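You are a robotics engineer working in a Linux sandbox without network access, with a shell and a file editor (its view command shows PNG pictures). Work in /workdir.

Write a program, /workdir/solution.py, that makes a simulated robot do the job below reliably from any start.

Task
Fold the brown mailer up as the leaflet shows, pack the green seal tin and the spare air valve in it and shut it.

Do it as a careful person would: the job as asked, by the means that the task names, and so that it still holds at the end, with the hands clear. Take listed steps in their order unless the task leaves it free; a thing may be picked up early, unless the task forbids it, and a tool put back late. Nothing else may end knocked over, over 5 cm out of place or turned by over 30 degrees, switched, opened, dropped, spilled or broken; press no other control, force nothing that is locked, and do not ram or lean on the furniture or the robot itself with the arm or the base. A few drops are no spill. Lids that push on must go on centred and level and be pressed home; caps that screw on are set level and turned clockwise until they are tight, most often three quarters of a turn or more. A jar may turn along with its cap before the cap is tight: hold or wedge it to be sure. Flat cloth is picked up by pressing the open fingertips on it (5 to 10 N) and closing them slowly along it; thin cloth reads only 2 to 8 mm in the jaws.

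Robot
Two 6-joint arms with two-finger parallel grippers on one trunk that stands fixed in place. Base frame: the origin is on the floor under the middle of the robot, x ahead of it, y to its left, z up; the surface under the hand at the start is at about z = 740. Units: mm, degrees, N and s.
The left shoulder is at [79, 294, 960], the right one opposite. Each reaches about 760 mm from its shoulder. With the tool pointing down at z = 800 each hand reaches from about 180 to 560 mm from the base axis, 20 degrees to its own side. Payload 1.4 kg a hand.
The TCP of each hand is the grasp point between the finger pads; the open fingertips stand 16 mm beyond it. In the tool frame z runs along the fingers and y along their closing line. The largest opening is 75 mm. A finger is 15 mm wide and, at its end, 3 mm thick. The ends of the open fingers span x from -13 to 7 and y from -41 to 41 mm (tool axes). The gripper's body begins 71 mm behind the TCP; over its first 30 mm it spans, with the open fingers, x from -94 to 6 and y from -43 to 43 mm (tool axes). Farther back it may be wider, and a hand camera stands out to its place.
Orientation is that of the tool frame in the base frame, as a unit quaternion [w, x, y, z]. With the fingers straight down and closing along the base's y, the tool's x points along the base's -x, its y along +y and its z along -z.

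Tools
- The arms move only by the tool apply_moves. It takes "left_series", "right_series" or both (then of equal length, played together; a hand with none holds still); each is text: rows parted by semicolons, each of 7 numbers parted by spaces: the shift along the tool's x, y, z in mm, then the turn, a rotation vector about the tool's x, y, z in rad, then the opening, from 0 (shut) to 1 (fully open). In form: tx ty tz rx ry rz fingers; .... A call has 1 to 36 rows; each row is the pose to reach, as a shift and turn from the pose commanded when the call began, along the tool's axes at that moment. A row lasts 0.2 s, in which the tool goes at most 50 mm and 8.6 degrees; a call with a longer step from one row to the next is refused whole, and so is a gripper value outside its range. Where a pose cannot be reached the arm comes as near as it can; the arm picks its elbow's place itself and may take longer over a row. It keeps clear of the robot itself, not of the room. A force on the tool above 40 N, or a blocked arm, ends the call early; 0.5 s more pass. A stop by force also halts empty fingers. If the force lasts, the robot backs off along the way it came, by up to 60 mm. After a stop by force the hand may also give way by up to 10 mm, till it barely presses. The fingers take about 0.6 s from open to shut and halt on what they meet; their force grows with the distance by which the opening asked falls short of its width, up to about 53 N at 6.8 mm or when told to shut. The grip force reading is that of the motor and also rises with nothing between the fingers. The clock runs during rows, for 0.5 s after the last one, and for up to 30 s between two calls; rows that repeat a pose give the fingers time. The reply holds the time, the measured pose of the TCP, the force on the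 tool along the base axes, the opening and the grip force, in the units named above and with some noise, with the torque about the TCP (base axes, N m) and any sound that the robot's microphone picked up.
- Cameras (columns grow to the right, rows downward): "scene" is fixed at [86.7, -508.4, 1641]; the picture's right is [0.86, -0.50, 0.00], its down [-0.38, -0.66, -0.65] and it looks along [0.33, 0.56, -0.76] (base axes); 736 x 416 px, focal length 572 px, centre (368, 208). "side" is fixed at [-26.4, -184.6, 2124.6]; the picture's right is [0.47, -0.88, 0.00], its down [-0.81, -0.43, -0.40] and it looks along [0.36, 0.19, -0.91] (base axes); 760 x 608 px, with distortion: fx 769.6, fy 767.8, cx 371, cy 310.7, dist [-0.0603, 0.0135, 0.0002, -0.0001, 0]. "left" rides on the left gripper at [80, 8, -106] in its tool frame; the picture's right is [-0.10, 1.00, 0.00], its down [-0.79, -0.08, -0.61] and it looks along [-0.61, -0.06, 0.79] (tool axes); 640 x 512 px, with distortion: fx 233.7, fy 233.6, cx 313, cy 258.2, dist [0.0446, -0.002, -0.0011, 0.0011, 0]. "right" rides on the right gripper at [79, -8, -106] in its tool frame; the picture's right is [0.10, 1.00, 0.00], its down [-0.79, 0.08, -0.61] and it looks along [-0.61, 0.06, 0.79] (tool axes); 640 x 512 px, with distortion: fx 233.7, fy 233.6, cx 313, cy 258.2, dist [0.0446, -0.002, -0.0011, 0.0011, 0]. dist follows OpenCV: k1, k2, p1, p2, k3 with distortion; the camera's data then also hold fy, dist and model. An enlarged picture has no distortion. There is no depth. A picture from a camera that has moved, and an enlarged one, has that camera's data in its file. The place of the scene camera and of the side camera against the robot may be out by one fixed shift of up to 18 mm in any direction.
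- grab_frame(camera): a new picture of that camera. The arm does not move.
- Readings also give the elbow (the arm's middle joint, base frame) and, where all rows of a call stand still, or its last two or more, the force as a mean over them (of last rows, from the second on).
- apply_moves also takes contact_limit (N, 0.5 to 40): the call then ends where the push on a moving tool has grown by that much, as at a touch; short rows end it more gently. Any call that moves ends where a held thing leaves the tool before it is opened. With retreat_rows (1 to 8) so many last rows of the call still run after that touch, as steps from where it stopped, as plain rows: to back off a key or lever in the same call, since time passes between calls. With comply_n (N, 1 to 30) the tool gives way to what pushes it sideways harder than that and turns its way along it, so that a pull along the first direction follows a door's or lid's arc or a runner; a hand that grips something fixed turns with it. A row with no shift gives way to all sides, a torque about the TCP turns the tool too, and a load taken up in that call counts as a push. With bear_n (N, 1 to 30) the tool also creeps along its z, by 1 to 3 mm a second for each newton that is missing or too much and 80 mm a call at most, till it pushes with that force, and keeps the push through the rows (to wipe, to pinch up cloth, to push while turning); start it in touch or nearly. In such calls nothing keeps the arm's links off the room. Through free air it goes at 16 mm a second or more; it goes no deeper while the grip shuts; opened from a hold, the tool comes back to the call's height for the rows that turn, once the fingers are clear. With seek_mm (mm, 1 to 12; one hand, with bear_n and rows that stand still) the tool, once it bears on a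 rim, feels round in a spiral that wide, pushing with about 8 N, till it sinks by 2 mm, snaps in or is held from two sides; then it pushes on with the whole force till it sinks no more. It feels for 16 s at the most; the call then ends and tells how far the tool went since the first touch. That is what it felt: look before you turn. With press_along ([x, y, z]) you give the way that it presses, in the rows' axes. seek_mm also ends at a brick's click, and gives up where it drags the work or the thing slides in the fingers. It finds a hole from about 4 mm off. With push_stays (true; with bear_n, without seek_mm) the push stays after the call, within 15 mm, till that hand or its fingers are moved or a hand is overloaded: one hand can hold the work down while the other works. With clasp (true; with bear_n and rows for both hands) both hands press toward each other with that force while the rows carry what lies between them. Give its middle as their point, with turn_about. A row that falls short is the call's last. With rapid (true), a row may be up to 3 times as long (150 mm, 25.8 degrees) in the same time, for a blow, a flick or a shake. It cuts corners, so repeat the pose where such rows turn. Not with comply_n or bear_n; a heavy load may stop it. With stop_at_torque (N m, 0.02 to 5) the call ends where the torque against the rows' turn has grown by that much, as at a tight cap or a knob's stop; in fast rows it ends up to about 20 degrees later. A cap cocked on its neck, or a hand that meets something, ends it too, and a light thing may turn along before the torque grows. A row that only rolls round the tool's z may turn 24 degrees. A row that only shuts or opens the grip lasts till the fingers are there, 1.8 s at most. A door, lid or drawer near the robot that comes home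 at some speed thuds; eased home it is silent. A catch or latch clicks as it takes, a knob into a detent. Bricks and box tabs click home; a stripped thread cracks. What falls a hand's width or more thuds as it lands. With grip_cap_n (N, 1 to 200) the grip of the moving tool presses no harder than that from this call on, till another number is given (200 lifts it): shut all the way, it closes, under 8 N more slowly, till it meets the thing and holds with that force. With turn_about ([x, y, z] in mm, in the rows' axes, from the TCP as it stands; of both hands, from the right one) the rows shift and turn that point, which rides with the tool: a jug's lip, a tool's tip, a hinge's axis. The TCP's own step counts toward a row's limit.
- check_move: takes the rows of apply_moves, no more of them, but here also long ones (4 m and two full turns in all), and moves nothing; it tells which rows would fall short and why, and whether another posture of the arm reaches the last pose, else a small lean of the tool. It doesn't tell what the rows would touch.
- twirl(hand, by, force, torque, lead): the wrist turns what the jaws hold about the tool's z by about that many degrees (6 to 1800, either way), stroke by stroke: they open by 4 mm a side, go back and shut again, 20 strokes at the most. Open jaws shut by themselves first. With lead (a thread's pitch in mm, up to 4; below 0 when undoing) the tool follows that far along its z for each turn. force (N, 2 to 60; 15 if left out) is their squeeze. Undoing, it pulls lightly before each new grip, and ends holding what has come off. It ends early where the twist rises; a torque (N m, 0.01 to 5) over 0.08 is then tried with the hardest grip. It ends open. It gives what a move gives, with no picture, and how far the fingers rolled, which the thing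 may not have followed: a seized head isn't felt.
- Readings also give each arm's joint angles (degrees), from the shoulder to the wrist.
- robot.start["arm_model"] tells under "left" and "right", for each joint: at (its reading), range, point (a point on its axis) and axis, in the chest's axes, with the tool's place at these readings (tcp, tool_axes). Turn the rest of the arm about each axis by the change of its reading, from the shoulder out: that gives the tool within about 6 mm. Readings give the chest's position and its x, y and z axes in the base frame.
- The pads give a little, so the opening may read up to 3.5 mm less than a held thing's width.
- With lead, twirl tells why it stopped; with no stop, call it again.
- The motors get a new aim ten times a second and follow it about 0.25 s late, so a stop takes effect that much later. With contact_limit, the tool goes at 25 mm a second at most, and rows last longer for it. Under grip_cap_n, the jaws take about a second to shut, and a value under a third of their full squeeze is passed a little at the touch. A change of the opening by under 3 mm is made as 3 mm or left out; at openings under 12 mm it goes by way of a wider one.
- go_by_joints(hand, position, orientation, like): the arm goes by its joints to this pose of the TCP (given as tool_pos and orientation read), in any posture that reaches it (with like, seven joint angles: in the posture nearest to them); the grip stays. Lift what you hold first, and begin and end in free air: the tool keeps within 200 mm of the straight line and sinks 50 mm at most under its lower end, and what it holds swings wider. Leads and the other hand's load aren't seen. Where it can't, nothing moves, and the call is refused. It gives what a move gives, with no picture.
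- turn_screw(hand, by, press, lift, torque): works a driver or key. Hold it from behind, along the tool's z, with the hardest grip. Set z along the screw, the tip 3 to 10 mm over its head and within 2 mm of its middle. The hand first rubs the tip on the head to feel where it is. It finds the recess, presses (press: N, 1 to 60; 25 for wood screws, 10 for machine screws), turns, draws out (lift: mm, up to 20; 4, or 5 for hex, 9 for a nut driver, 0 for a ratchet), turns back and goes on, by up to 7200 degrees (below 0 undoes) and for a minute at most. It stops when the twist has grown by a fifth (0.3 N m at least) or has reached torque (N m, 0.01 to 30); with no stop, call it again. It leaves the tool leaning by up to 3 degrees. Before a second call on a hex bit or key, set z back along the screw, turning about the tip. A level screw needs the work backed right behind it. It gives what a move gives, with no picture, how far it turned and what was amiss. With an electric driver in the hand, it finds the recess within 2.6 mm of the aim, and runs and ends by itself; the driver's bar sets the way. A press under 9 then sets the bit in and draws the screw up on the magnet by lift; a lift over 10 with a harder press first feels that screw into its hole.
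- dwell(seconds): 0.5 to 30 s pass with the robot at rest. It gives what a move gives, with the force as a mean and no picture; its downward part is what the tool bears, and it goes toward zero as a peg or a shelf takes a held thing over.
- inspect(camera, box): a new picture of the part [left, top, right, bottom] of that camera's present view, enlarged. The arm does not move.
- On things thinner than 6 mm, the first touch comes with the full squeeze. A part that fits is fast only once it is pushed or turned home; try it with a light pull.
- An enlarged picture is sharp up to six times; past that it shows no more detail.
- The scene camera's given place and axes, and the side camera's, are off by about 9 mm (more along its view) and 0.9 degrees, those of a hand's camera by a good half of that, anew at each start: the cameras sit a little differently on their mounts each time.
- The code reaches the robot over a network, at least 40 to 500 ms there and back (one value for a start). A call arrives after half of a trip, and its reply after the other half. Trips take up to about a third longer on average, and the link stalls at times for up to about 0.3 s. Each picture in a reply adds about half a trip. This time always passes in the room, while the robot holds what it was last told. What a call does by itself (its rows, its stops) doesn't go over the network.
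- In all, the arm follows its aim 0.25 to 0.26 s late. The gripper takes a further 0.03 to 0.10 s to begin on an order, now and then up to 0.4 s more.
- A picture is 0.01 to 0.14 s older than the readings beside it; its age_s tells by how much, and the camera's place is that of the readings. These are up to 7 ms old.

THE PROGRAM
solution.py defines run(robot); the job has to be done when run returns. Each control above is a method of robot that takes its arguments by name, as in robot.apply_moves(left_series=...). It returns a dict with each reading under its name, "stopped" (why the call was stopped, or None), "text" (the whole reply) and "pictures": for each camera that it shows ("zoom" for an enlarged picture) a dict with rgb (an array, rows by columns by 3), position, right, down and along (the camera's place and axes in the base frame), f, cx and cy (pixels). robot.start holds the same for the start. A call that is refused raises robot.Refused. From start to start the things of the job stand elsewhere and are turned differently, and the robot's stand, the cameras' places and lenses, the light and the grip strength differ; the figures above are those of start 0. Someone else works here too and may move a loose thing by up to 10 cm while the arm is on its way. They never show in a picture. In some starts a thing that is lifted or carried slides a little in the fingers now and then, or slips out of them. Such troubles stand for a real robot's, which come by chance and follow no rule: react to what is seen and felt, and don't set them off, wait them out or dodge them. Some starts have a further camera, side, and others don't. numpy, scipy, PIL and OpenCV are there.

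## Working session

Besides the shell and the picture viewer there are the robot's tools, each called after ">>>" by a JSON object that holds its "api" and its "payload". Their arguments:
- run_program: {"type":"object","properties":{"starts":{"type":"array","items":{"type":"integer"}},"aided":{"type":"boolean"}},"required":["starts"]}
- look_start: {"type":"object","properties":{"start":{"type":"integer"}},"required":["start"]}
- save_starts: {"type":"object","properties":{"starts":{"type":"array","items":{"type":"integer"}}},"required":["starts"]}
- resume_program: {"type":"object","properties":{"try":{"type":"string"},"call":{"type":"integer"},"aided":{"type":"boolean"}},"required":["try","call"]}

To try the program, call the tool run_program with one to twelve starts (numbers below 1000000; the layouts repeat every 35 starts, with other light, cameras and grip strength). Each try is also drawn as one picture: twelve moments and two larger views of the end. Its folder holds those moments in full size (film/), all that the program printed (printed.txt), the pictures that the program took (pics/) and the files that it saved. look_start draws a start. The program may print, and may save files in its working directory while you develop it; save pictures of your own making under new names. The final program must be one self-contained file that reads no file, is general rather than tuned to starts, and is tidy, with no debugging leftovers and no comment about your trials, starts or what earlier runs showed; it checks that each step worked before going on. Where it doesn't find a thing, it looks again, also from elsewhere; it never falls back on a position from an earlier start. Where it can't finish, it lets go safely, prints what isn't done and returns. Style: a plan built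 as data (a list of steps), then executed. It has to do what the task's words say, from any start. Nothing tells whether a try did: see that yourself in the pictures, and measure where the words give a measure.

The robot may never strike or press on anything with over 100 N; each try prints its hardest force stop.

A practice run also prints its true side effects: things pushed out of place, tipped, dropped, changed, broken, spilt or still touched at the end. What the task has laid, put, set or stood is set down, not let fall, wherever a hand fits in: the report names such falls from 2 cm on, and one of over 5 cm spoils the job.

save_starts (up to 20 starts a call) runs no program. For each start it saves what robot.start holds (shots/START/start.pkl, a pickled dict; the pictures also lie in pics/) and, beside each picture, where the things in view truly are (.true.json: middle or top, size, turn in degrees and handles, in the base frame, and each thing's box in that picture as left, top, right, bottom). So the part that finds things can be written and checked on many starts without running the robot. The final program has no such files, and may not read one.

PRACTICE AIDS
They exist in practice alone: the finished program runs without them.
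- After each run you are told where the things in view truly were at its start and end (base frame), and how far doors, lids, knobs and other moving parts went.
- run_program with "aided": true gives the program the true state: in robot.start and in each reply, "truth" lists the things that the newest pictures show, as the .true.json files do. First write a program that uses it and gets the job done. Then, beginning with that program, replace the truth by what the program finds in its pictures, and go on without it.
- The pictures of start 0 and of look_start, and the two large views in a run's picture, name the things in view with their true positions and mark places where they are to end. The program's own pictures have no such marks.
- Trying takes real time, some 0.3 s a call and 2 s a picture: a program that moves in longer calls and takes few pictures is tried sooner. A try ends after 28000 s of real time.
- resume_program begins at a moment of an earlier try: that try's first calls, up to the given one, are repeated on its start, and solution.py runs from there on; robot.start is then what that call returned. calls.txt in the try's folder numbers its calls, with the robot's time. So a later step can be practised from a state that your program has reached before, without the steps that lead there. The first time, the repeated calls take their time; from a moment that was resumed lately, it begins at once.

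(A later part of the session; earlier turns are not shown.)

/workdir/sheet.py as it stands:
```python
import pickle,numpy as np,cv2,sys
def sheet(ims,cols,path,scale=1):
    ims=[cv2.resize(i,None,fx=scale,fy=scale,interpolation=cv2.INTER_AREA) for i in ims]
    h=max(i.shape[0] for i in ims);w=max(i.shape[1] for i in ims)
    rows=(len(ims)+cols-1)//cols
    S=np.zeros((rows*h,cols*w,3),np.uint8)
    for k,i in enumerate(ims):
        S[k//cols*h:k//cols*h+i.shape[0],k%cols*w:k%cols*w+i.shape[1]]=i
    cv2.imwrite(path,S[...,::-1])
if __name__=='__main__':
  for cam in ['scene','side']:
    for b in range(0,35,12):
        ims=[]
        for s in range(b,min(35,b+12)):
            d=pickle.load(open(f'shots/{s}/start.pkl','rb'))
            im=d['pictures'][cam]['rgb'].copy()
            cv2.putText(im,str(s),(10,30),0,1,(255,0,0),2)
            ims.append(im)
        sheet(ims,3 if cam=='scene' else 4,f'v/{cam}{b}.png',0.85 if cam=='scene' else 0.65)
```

View /workdir/v/scene0.png

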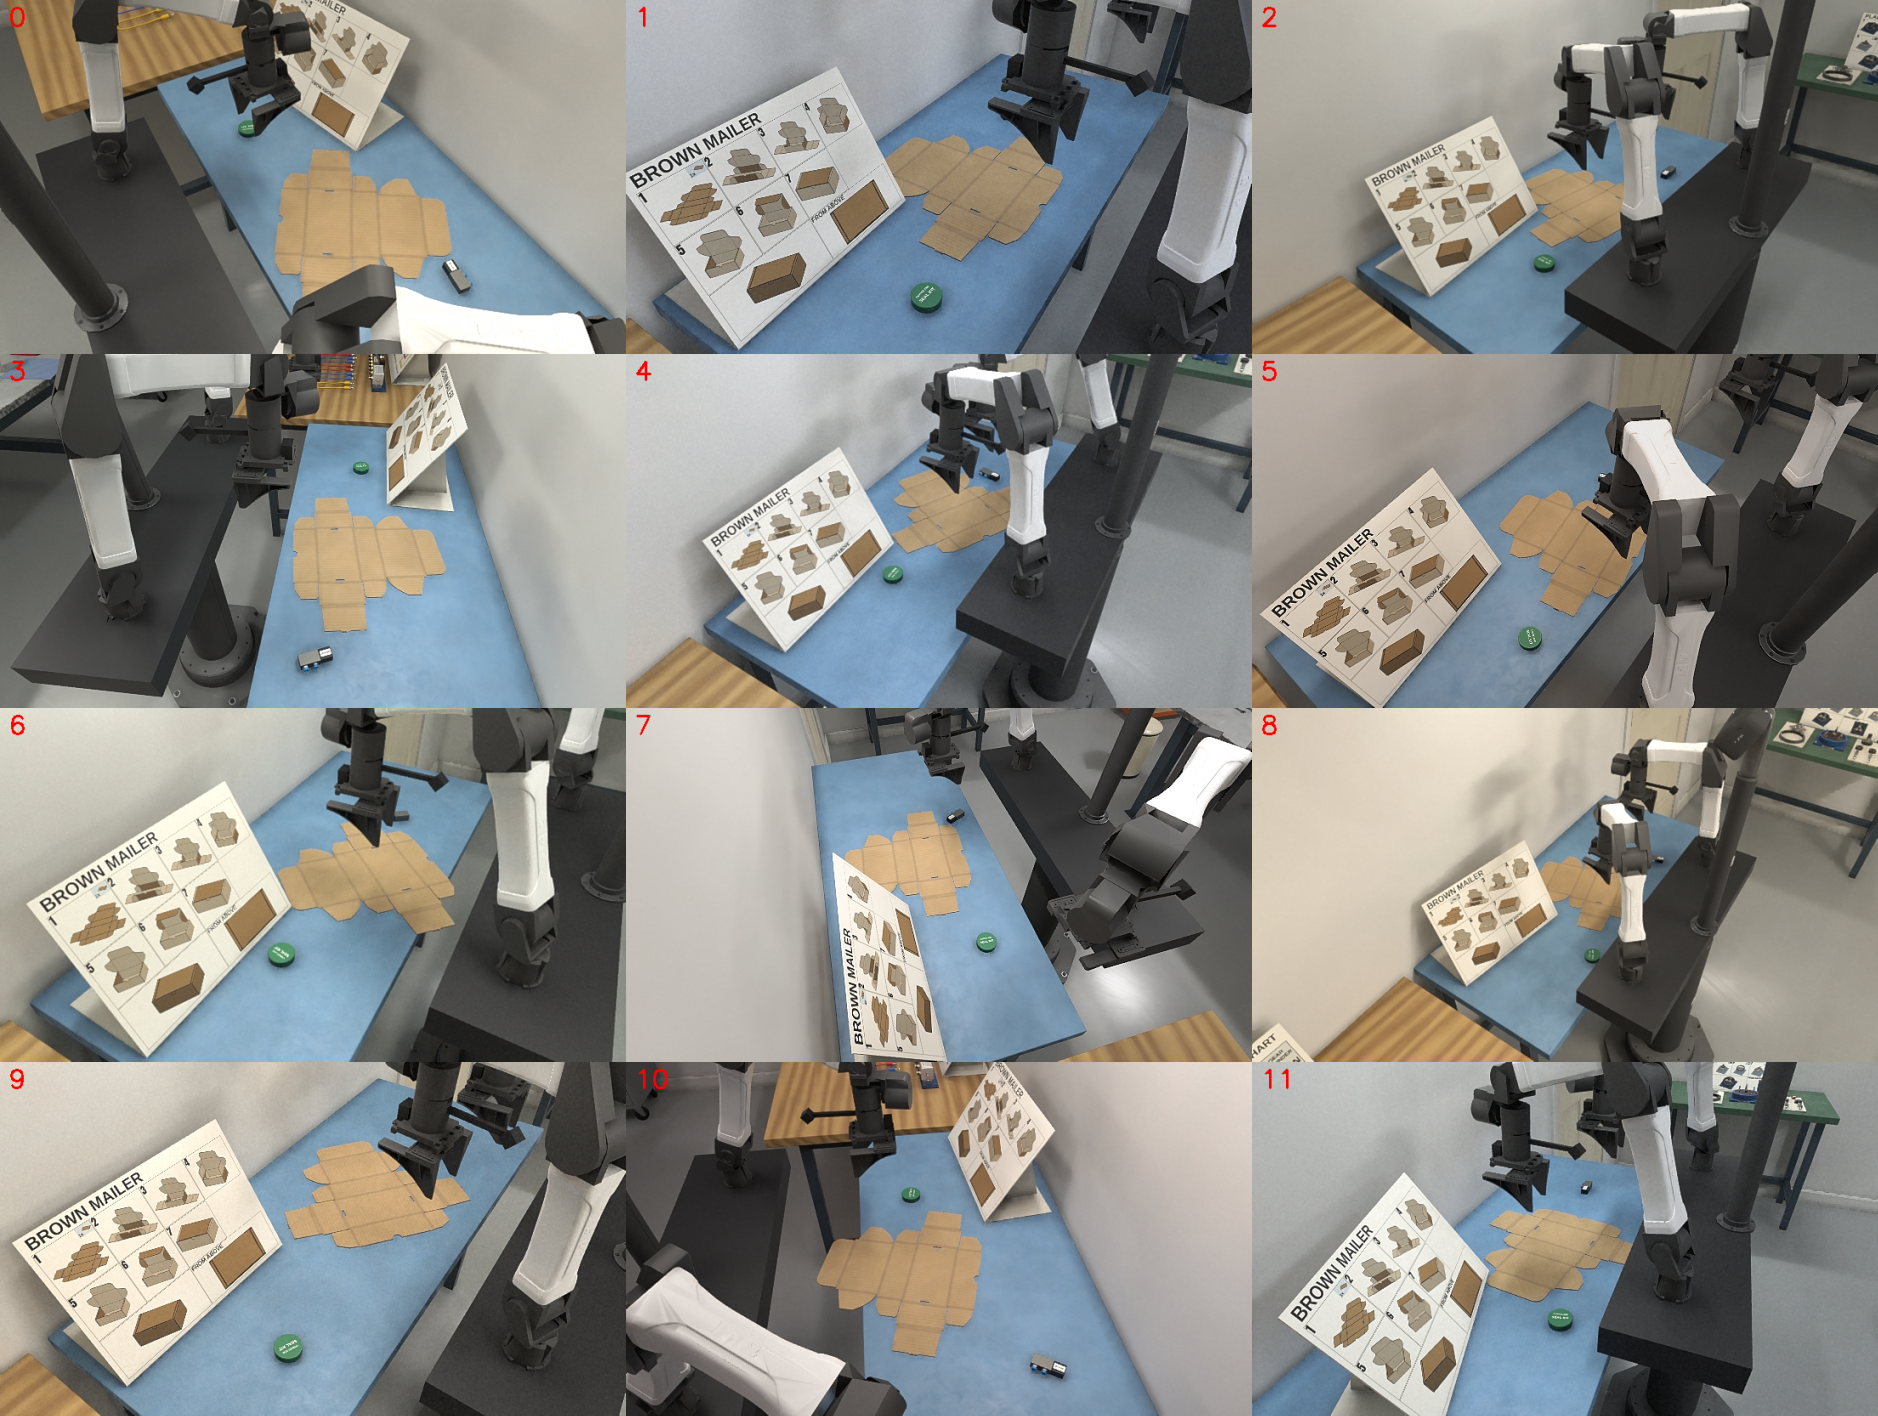

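View /workdir/v/side12.png

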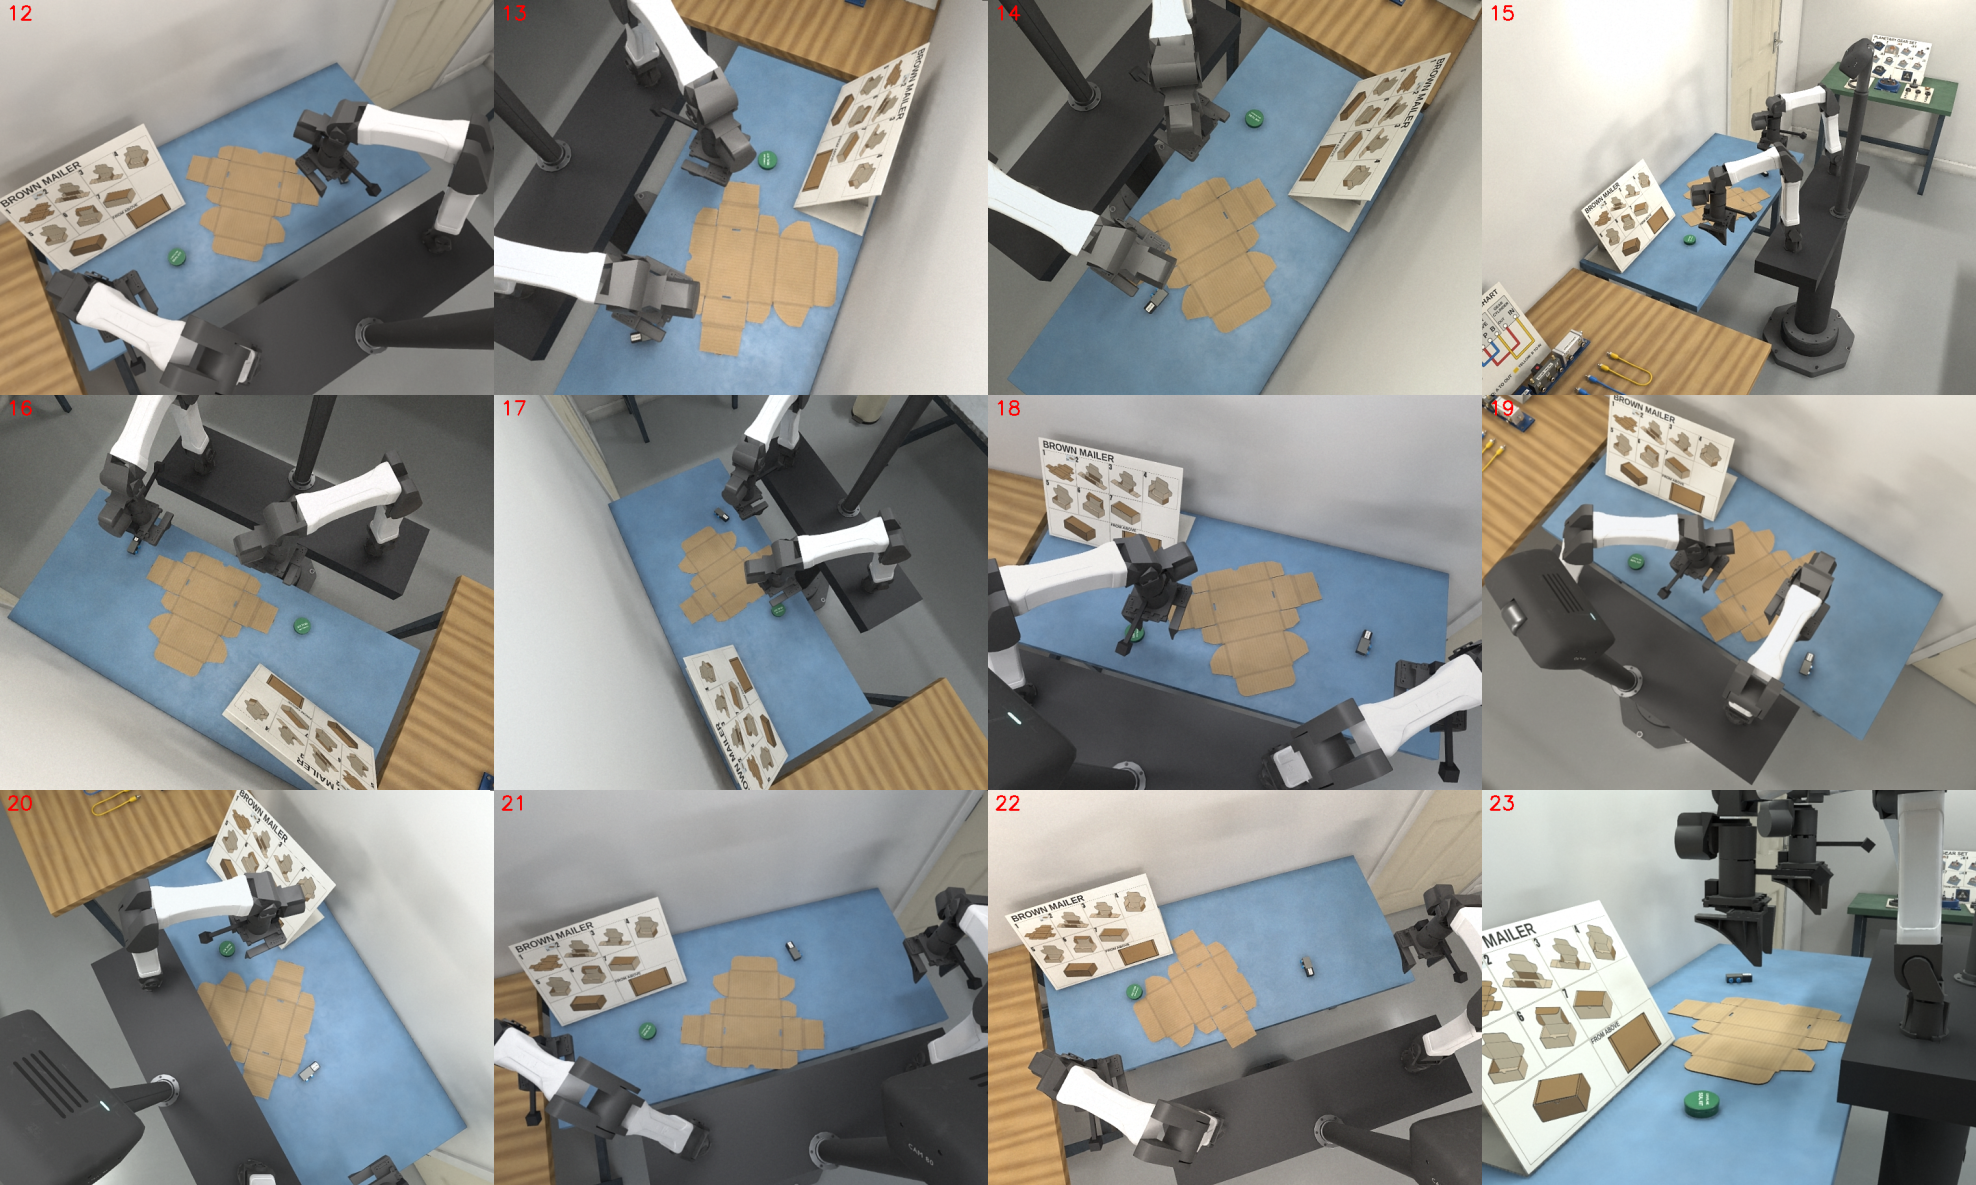

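```bash
cd /workdir; cat > solution.py <<'E'
import json
def run(robot):
    print(json.dumps(robot.start['truth']))
    r=robot.inspect(camera='scene',box=[0,70,330,410])
    print(r['text'], {k:(v if k!='rgb' else v.shape) for k,v in r['pictures']['zoom'].items()})
    robot.inspect(camera='scene',box=[10,150,190,290])
    robot.inspect(camera='scene',box=[130,90,290,220])
    robot.inspect(camera='scene',box=[60,190,270,330])
    robot.inspect(camera='scene',box=[290,150,530,320])
    r=robot.apply_moves(left_series='0 0 0 0 0 0 1')
    print(r['text']); print(r.keys(), r['pictures'].keys())
    print([a for a in dir(robot) if a[0]!='_'])
E
```

```text
(no output)
```

>>> {"api": "run_program", "payload": {"starts": [1], "aided": true}}

```text
start 1: the program ran to its end; ended at 2 s after 6 calls; force stops 0; side effects: none; picture: runs/003_start1/film.png
truly, at the start (base frame, mm): brown mailer middle [463.0, 10.0, 741.0], turned -89.0 degrees; green seal tin middle [416.0, 336.0, 748.0], turned -95.0 degrees; brown mailer inside top [467.0, 10.0, 743.0], turned -89.0 degrees; spare air valve middle [572.0, -295.0, 749.0], turned 50.0 degrees; brown mailer left front ear middle [381.0, 121.0, 741.0], turned to -0.0 degrees (shut 90.0, open 0.0); brown mailer left wall top middle [461.0, 168.0, 741.0], turned to -0.0 degrees (shut 90.0, open 0.0); brown mailer left outer wall middle [461.0, 134.0, 741.0], turned to -0.0 degrees (shut 90.0, open 0.0); brown mailer left inner wall middle [461.0, 201.0, 741.0], turned to -0.0 degrees (shut 90.0, open 0.0); brown mailer front wall middle [381.0, 9.0, 741.0], turned to 0.0 degrees (shut 90.0, open 0.0); brown mailer left back ear middle [542.0, 123.0, 741.0], turned to 0.0 degrees (shut 90.0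, open 0.0); brown mailer right front ear middle [383.0, -104.0, 741.0], turned to -0.0 degrees (shut 90.0, open 0.0); brown mailer back wall middle [545.0, 11.0, 741.0], turned to -0.0 degrees (shut 90.0, open 0.0); brown mailer right inner wall middle [465.0, -181.0, 741.0], turned to -0.0 degrees (shut 90.0, open 0.0); brown mailer right outer wall middle [464.0, -114.0, 741.0], turned to -0.0 degrees (shut 90.0, open 0.0); brown mailer left lid wing middle [624.0, 116.0, 741.0], turned to 0.0 degrees (shut 90.0, open 0.0); brown mailer right wall top middle [464.0, -148.0, 741.0], turned to -0.0 degrees (shut 90.0, open 0.0)
truly, at the end (base frame, mm): brown mailer middle [463.0, 10.0, 741.0], turned -89.0 degrees; green seal tin middle [416.0, 336.0, 748.0], turned -95.0 degrees; brown mailer inside top [467.0, 10.0, 743.0], turned -89.0 degrees; spare air valve middle [572.0, -295.0, 749.0], turned 50.0 degrees; brown mailer left front ear middle [381.0, 121.0, 741.0], turned to -0.0 degrees (shut 90.0, open 0.0); brown mailer left wall top middle [461.0, 168.0, 741.0], turned to -0.0 degrees (shut 90.0, open 0.0); brown mailer left outer wall middle [461.0, 134.0, 741.0], turned to -0.0 degrees (shut 90.0, open 0.0); brown mailer left inner wall middle [461.0, 201.0, 741.0], turned to -0.0 degrees (shut 90.0, open 0.0); brown mailer front wall middle [381.0, 9.0, 741.0], turned to 0.0 degrees (shut 90.0, open 0.0); brown mailer left back ear middle [542.0, 123.0, 741.0], turned to 0.0 degrees (shut 90.0, open 0.0); brown mailer right front ear middle [383.0, -104.0, 741.0], turned to -0.0 degrees (shut 90.0, open 0.0); brown mailer back wall middle [545.0, 11.0, 741.0], turned to -0.0 degrees (shut 90.0, open 0.0); brown mailer right inner wall middle [465.0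, -181.0, 741.0], turned to -0.0 degrees (shut 90.0, open 0.0); brown mailer right outer wall middle [464.0, -114.0, 741.0], turned to -0.0 degrees (shut 90.0, open 0.0); brown mailer left lid wing middle [624.0, 116.0, 741.0], turned to 0.0 degrees (shut 90.0, open 0.0); brown mailer right wall top middle [464.0, -148.0, 741.0], turned to -0.0 degrees (shut 90.0, open 0.0)
truly, parts that move: brown mailer left front ear turns from 90 (shut) to 0 (open) degrees: -0 at the start, -0 to -0 on the way, -0 at the end; brown mailer left wall top turns from 90 (shut) to 0 (open) degrees: -0 at the start, -0 to -0 on the way, -0 at the end; brown mailer left outer wall turns from 90 (shut) to 0 (open) degrees: -0 at the start, -0 to -0 on the way, -0 at the end; brown mailer left inner wall turns from 90 (shut) to 0 (open) degrees: -0 at the start, -0 to -0 on the way, -0 at the end; brown mailer front wall turns from 90 (shut) to 0 (open) degrees: 0 at the start, 0 to 0 on the way, 0 at the end; brown mailer left back ear turns from 90 (shut) to 0 (open) degrees: 0 at the start, 0 to 0 on the way, 0 at the end; brown mailer right front ear turns from 90 (shut) to 0 (open) degrees: -0 at the start, -0 to -0 on the way, -0 at the end; brown mailer back wall turns from 90 (shut) to 0 (open) degrees: -0 at the start, -0 to -0 on the way, -0 at the end
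, {"name": "brown mailer right inner wall", "centre": [465.0, -181.0, 741.0], "handles": [[465.0, -203.0, 741.0]], "moves": "turns", "axis": [-1.0, -0.01, 0.0], "pivot": [464.0, -151.0, 741.0], "now": -0.0, "shut_open": [90.0, 0.0]}, {"name": "brown mailer right outer wall", "centre": [464.0, -114.0, 741.0], "moves": "turns", "axis": [-1.0, -0.01, 0.0], "pivot": [464.0, -84.0, 741.0], "now": -0.0, "shut_open": [90.0, 0.0]}, {"name": "brown mailer left lid wing", "centre": [624.0, 116.0, 741.0], "handles": [[634.0, 138.0, 741.0]], "moves": "turns", "axis": [1.0, 0.01, 0.0], "pivot": [623.0, 93.0, 741.0], "now": 0.0, "shut_open": [90.0, 0.0]}, {"name": "brown mailer right wall top", "centre": [464.0, -148.0, 741.0], "moves": "turns", "axis": [-1.0, -0.01, 0.0], "pivot": [464.0, -145.0, 741.0], "now": -0.0, "shut_open": [90.0, 0.0]}]
1.22 times; it has an f, cx and cy of its own {'position': array([ 101.3,  759.6, 1401.2]), 'right': array([-0.8343, -0.5513,  0.    ]), 'down': array([-0.329 ,  0.4978, -0.8025]), 'along': array([ 0.4424, -0.6695, -0.5966]), 'f': 699.2, 'cx': 450.3, 'cy': 168.8, 'age_s': 0.103, 'rgb': (416, 736, 3)}
clock: 1.6
left_tool_pos: [291.3, 163.8, 1008.2]
left_orientation: [0.001, 0.004, 1.0, -0.004]
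left_wrist_force: [0.0, 0.4, 0.3]
left_mean force: [0.44, -0.22, 0.32]
left_torque: [-0.01, -0.02, 0.02]
left_finger_gap: 74.9
left_grip_force: 0.1
left_joint angles: [26.2, 7.6, 0.0, 89.9, 82.1, 89.6, 25.7]
left_elbow: [108.9, 276.0, 1221.9]
right_tool_pos: [334.3, -516.5, 952.5]
right_orientation: [0.002, 0.004, 1.0, -0.005]
right_wrist_force: [-0.4, -0.2, -0.3]
right_mean force: [0.16, 0.0, 0.24]
right_torque: [0.03, -0.03, 0.02]
right_finger_gap: 74.9
right_grip_force: 0.0
right_joint angles: [-34.1, 24.9, 0.0, 80.4, 74.2, 90.4, -33.6]
right_elbow: [168.9, -373.1, 1200.0]
left joints allow a turn about the tool's z of: [150.0, -90.0]
chest position: [0.0, -0.0, 959.9]
chest axes: [[1.0, 0.0, 0.0], [0.0, 1.0, 0.0], [0.0, 0.0, 1.0]]
dict_keys(['stopped', 'text', 'clock', 'left_tool_pos', 'left_orientation', 'left_wrist_force', 'left_mean force', 'left_torque', 'left_finger_gap', 'left_grip_force', 'left_joint angles', 'left_elbow', 'right_tool_pos', 'right_orientation', 'right_wrist_force', 'right_mean force', 'right_torque', 'right_finger_gap', 'right_grip_force', 'right_joint angles', 'right_elbow', "left joints allow a turn about the tool's z of", 'chest position', 'chest axes', 'truth', 'pictures']) dict_keys([])
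['Refused', 'start']
```

```bash
cd /workdir; ls -R runs/003_start1; cat runs/003_start1/calls.txt; python3 - <<'E'
import cv2,glob
from sheet import sheet
fs=sorted(glob.glob('runs/003_start1/pics/*zoom*.png'))
print(fs)
sheet([cv2.imread(f)[...,::-1] for f in fs[1:]],2,'v/a.png',1.3)
E
```

```text
runs/003_start1:
calls.txt
film
film.png
pics
printed.txt
solution.py

runs/003_start1/film:
00_0s.png
01_0s.png
02_0s.png
03_0s.png
04_0s.png
05_0s.png
06_2s.png
07_2s.png
08_2s.png
09_2s.png
10_2s.png
11_2s.png

runs/003_start1/pics:
000_left.json
000_left.png
000_right.json
000_right.png
000_scene.json
000_scene.png
000_side.json
000_side.png
001_zoom.json
001_zoom.png
002_zoom.json
002_zoom.png
003_zoom.json
003_zoom.png
004_zoom.json
004_zoom.png
005_zoom.json
005_zoom.png
1 0.1 s inspect
2 0.3 s inspect
3 0.4 s inspect
4 0.6 s inspect
5 0.7 s inspect
6 1.6 s apply_moves
['runs/003_start1/pics/001_zoom.png', 'runs/003_start1/pics/002_zoom.png', 'runs/003_start1/pics/003_zoom.png', 'runs/003_start1/pics/004_zoom.png', 'runs/003_start1/pics/005_zoom.png']
```

View /workdir/v/a.png

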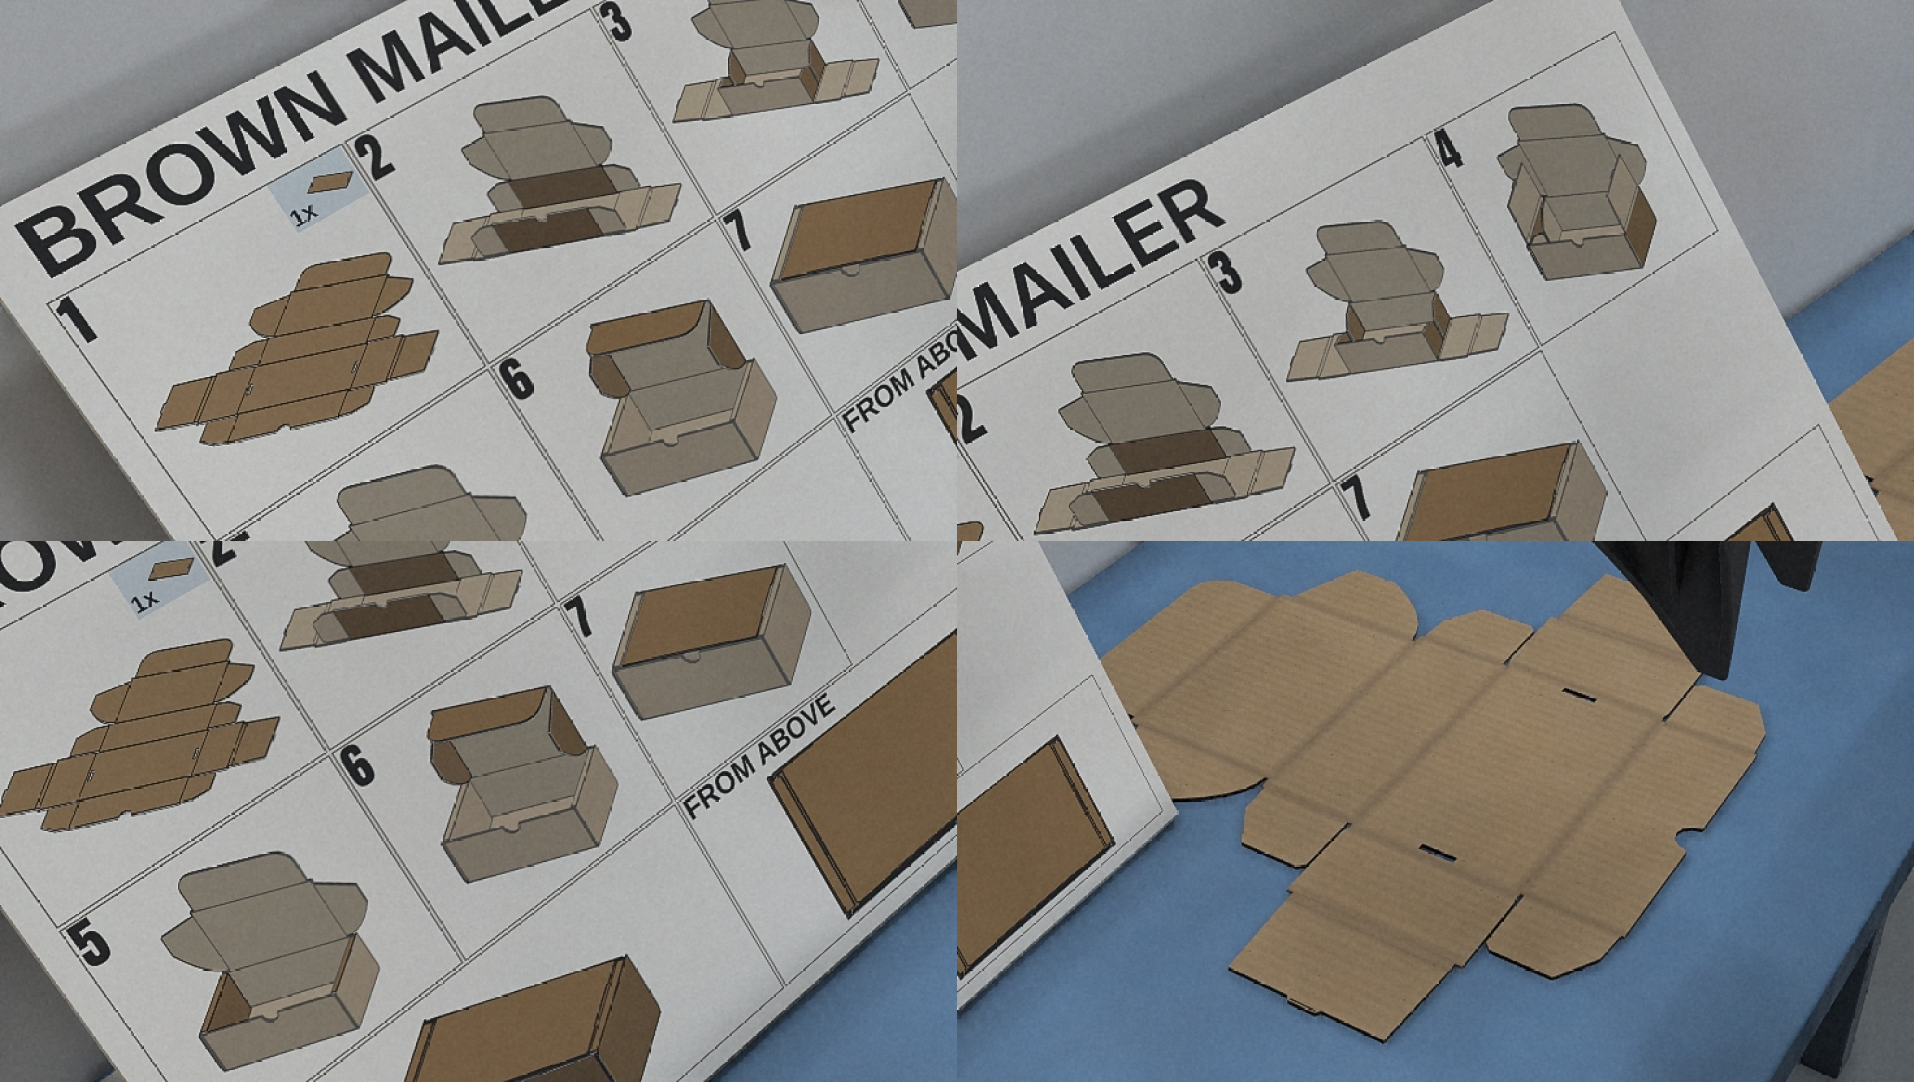

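```bash
cd /workdir; cat > geo.py <<'E'
import json,pickle,glob,numpy as np,collections
acc=collections.defaultdict(list)
for s in range(35):
    T={}
    for f in glob.glob(f'shots/{s}/pics/*.true.json'):
        for t in json.load(open(f))['things']:
            T[t['name']]=t
    m=T['brown mailer']; c=np.array(m['centre'])
    # refine yaw
    a=np.radians(m['yaw'])
    if 'brown mailer left inner wall' in T and 'brown mailer right inner wall' in T:
        d=np.array(T['brown mailer right inner wall']['centre'])-T['brown mailer left inner wall']['centre']
        a=np.arctan2(d[1],d[0])
    R=np.array([[np.cos(a),-np.sin(a),0],[np.sin(a),np.cos(a),0],[0,0,1]])
    for n,t in T.items():
        if 'pivot' in t:
            acc[n].append(np.r_[R.T@(np.array(t['centre'])-c),R.T@(np.array(t['pivot'])-c),R.T@np.array(t['axis']),R.T@(np.array(t.get('handles',[c])[0])-c),t['shut_open']])
        if 'top' in t: acc[n].append(R.T@(np.array(t['top'])-c))
np.set_printoptions(precision=1,suppress=True,linewidth=200)
for n,v in sorted(acc.items()): print(f'{n:35s}',len(v),np.mean(v,0), np.std(v,0).max().round(1))
E
python3 geo.py
cat > rect.py <<'E'
import cv2,json,numpy as np
def project(cam,P):
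    d=P-np.array(cam['position'])
    x=d@np.array(cam['right']);y=d@np.array(cam['down']);z=d@np.array(cam['along'])
    x=x/z;y=y/z
    if 'dist' in cam:
        k1,k2,p1,p2,k3=cam['dist'];r2=x*x+y*y;k=1+k1*r2+k2*r2*r2+k3*r2**3
        x,y=x*k+2*p1*x*y+p2*(r2+2*x*x),y*k+p1*(r2+2*y*y)+2*p2*x*y
    return np.stack([cam['f']*x+cam['cx'],cam.get('fy',cam['f'])*y+cam['cy']],-1),z
def rect(cam,img,c,yaw,xr,yr,z,res):
    xs=np.arange(xr[0],xr[1],res);ys=np.arange(yr[1],yr[0],-res)
    X,Y=np.meshgrid(xs,ys);a=np.radians(yaw)
    P=np.stack([c[0]+X*np.cos(a)-Y*np.sin(a),c[1]+X*np.sin(a)+Y*np.cos(a),np.full_like(X,z,dtype=float)],-1)
    uv,zz=project(cam,P)
    uv[zz<=0]=-1
    return cv2.remap(img,uv[...,0].astype('f4'),uv[...,1].astype('f4'),cv2.INTER_CUBIC)
E
```

```text
brown mailer back wall              33 [-0.  82.2  0.   0.  51.5  0.   1.  -0.   0.   0.   0.   0.  90.   0. ] 0.5
brown mailer front wall             29 [ -0.1 -81.8   0.   -0.1 -51.5   0.   -1.    0.    0.    0.    0.    0.   90.    0. ] 0.4
brown mailer inside                 35 [0. 4. 2.] 0.4
brown mailer left back ear          25 [-112.5   80.6    0.   -89.9   82.7    0.    -0.     1.     0.  -129.5   76.8    0.    90.     0. ] 0.7
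brown mailer left front ear         28 [-112.5  -80.6    0.   -89.8  -82.7    0.    -0.     1.     0.  -129.4  -76.8    0.    90.     0. ] 0.6
brown mailer left inner wall        27 [-190.9   -0.     0.  -161.1   -0.1    0.    -0.     1.     0.  -213.2    0.     0.    90.     0. ] 0.7
brown mailer left lid wing          18 [-104.2  162.4    0.   -82.   160.8    0.    -0.     1.     0.  -126.   172.4    0.    90.     0. ] 0.7
brown mailer left outer wall        29 [-123.9    0.1    0.   -93.3    0.     0.    -0.     1.     0.     0.     0.     0.    90.     0. ] 0.6
brown mailer left wall top          28 [-157.9    0.1    0.  -154.3   -0.     0.    -0.     1.     0.     0.     0.     0.    90.     0. ] 0.6
brown mailer lid                    20 [  0.3 162.5   0.    0.1 112.5   0.    1.   -0.    0.    0.    0.    0.   90.    0. ] 0.7
brown mailer right back ear         30 [112.6  80.4   0.   90.   82.7   0.    0.   -1.    0.  129.5  76.6   0.   90.    0. ] 0.6
brown mailer right front ear        24 [112.4 -80.7   0.   89.9 -82.9   0.    0.   -1.    0.  129.4 -76.8   0.   90.    0. ] 0.6
brown mailer right inner wall       21 [190.8  -0.2   0.  161.1  -0.3   0.   -0.   -1.    0.  213.2  -0.2   0.   90.    0. ] 0.6
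brown mailer right lid wing         21 [104.5 162.3   0.   82.1 160.6   0.   -0.   -1.    0.  126.1 172.2   0.   90.    0. ] 0.7
brown mailer right outer wall       27 [124.    0.    0.   93.3  -0.    0.    0.   -1.    0.    0.    0.    0.   90.    0. ] 0.5
brown mailer right wall top         25 [157.8  -0.2   0.  154.5  -0.2   0.   -0.   -1.    0.    0.    0.    0.   90.    0. ] 0.6
brown mailer tuck flap              14 [  0.4 239.2   0.    0.2 212.    0.    1.   -0.    0.    0.3 258.3   0.   90.    0. ] 1.1
```

```bash
cd /workdir; cat > solution.py <<'E'
import json, numpy as np
def run(robot):
    t={x['name']:x for x in robot.start['truth']}
    c=np.array(t['brown mailer']['centre'])
    a=np.radians(t['brown mailer']['yaw'])
    R=np.array([[np.cos(a),-np.sin(a),0],[np.sin(a),np.cos(a),0],[0,0,1]])
    for cam in ['side','scene']:
        p=robot.start['pictures'][cam]
        for loc,h in [((0,60,0),260),((-130,0,0),125),((130,0,0),125),((-70,180,0),110),((70,180,0),110)]:
            d=c+R@loc-p['position']
            z=d@p['along'];u=p['f']*(d@p['right'])/z+p['cx'];v=p['f']*(d@p['down'])/z+p['cy']
            r=h*p['f']/z
            try: robot.inspect(camera=cam,box=[int(u-r),int(v-r*.85),int(u+r),int(v+r*.85)])
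            except robot.Refused as e: print(e)
E
```

```text
(no output)
```

>>> {"api": "run_program", "payload": {"starts": [21], "aided": true}}

```text
start 21: the program ran to its end; ended at 3 s after 10 calls; force stops 0; side effects: none; picture: runs/004_start21/film.png
truly, at the start (base frame, mm): brown mailer middle [329.0, 74.0, 741.0], turned -108.0 degrees; green seal tin middle [417.0, 387.0, 748.0], turned -47.0 degrees; brown mailer inside top [333.0, 73.0, 743.0], turned -108.0 degrees; spare air valve middle [565.0, -144.0, 749.0], turned 9.0 degrees; brown mailer right inner wall middle [270.0, -108.0, 741.0], turned to -0.0 degrees (shut 90.0, open 0.0); brown mailer right wall top middle [280.0, -76.0, 741.0], turned to -0.0 degrees (shut 90.0, open 0.0); leaflet middle [626.0, 452.0, 873.0], turned -84.0 degrees; brown mailer left inner wall middle [388.0, 255.0, 741.0], turned to -0.0 degrees (shut 90.0, open 0.0); brown mailer right back ear middle [371.0, -58.0, 741.0], turned to 0.0 degrees (shut 90.0, open 0.0); brown mailer right outer wall middle [291.0, -44.0, 741.0], turned to -0.0 degrees (shut 90.0, open 0.0); brown mailer right lid wing middle [451.0, -76.0, 741.0], turned to 0.0 degrees (shut 90.0, open 0.0); brown mailer left wall top middle [378.0, 224.0, 741.0], turned to -0.0 degrees (shut 90.0, open 0.0); brown mailer left front ear middle [287.0, 206.0, 741.0], turned to -0.0 degrees (shut 90.0, open 0.0)
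truly, at the end (base frame, mm): brown mailer middle [329.0, 74.0, 741.0], turned -108.0 degrees; green seal tin middle [417.0, 387.0, 748.0], turned -47.0 degrees; brown mailer inside top [333.0, 73.0, 743.0], turned -108.0 degrees; spare air valve middle [565.0, -144.0, 749.0], turned 9.0 degrees; brown mailer right inner wall middle [270.0, -108.0, 741.0], turned to -0.0 degrees (shut 90.0, open 0.0); brown mailer right wall top middle [280.0, -76.0, 741.0], turned to -0.0 degrees (shut 90.0, open 0.0); leaflet middle [626.0, 452.0, 873.0], turned -84.0 degrees; brown mailer left inner wall middle [388.0, 255.0, 741.0], turned to -0.0 degrees (shut 90.0, open 0.0); brown mailer right back ear middle [371.0, -58.0, 741.0], turned to 0.0 degrees (shut 90.0, open 0.0); brown mailer right outer wall middle [291.0, -44.0, 741.0], turned to -0.0 degrees (shut 90.0, open 0.0); brown mailer right lid wing middle [451.0, -76.0, 741.0], turned to 0.0 degrees (shut 90.0, open 0.0); brown mailer left wall top middle [378.0, 224.0, 741.0], turned to -0.0 degrees (shut 90.0, open 0.0); brown mailer left front ear middle [287.0, 206.0, 741.0], turned to -0.0 degrees (shut 90.0, open 0.0)
truly, parts that move: brown mailer right inner wall turns from 90 (shut) to 0 (open) degrees: -0 at the start, -0 to -0 on the way, -0 at the end; brown mailer right wall top turns from 90 (shut) to 0 (open) degrees: -0 at the start, -0 to -0 on the way, -0 at the end; brown mailer left inner wall turns from 90 (shut) to 0 (open) degrees: -0 at the start, -0 to -0 on the way, -0 at the end; brown mailer right back ear turns from 90 (shut) to 0 (open) degrees: 0 at the start, 0 to 0 on the way, 0 at the end; brown mailer right outer wall turns from 90 (shut) to 0 (open) degrees: -0 at the start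, -0 to -0 on the way, -0 at the end; brown mailer right lid wing turns from 90 (shut) to 0 (open) degrees: 0 at the start, 0 to 0 on the way, 0 at the end; brown mailer left wall top turns from 90 (shut) to 0 (open) degrees: -0 at the start, -0 to -0 on the way, -0 at the end; brown mailer left front ear turns from 90 (shut) to 0 (open) degrees: -0 at the start, -0 to -0 on the way, -0 at the end
```

```bash
cd /workdir; python3 - <<'E'
from rect import *
import glob
fs=sorted(glob.glob('runs/004_start21/pics/*zoom.png'))
cam=json.load(open(fs[0][:-3]+'json'));img=cv2.imread(fs[0])
o=rect(cam,img,(329,74),-108,(-260,260),(-150,300),743,0.35)
for x in range(-250,260,50):
    cv2.line(o,(int((x+260)/.35),0),(int((x+260)/.35),15),(0,0,255),1);cv2.putText(o,str(x),(int((x+260)/.35),30),0,.5,(0,0,255))
for y in range(-150,300,50):
    cv2.line(o,(0,int((300-y)/.35)),(15,int((300-y)/.35)),(0,0,255),1);cv2.putText(o,str(y),(18,int((300-y)/.35)),0,.5,(0,0,255))
cv2.imwrite('v/a.png',o)
E
```

```text
(no output)
```

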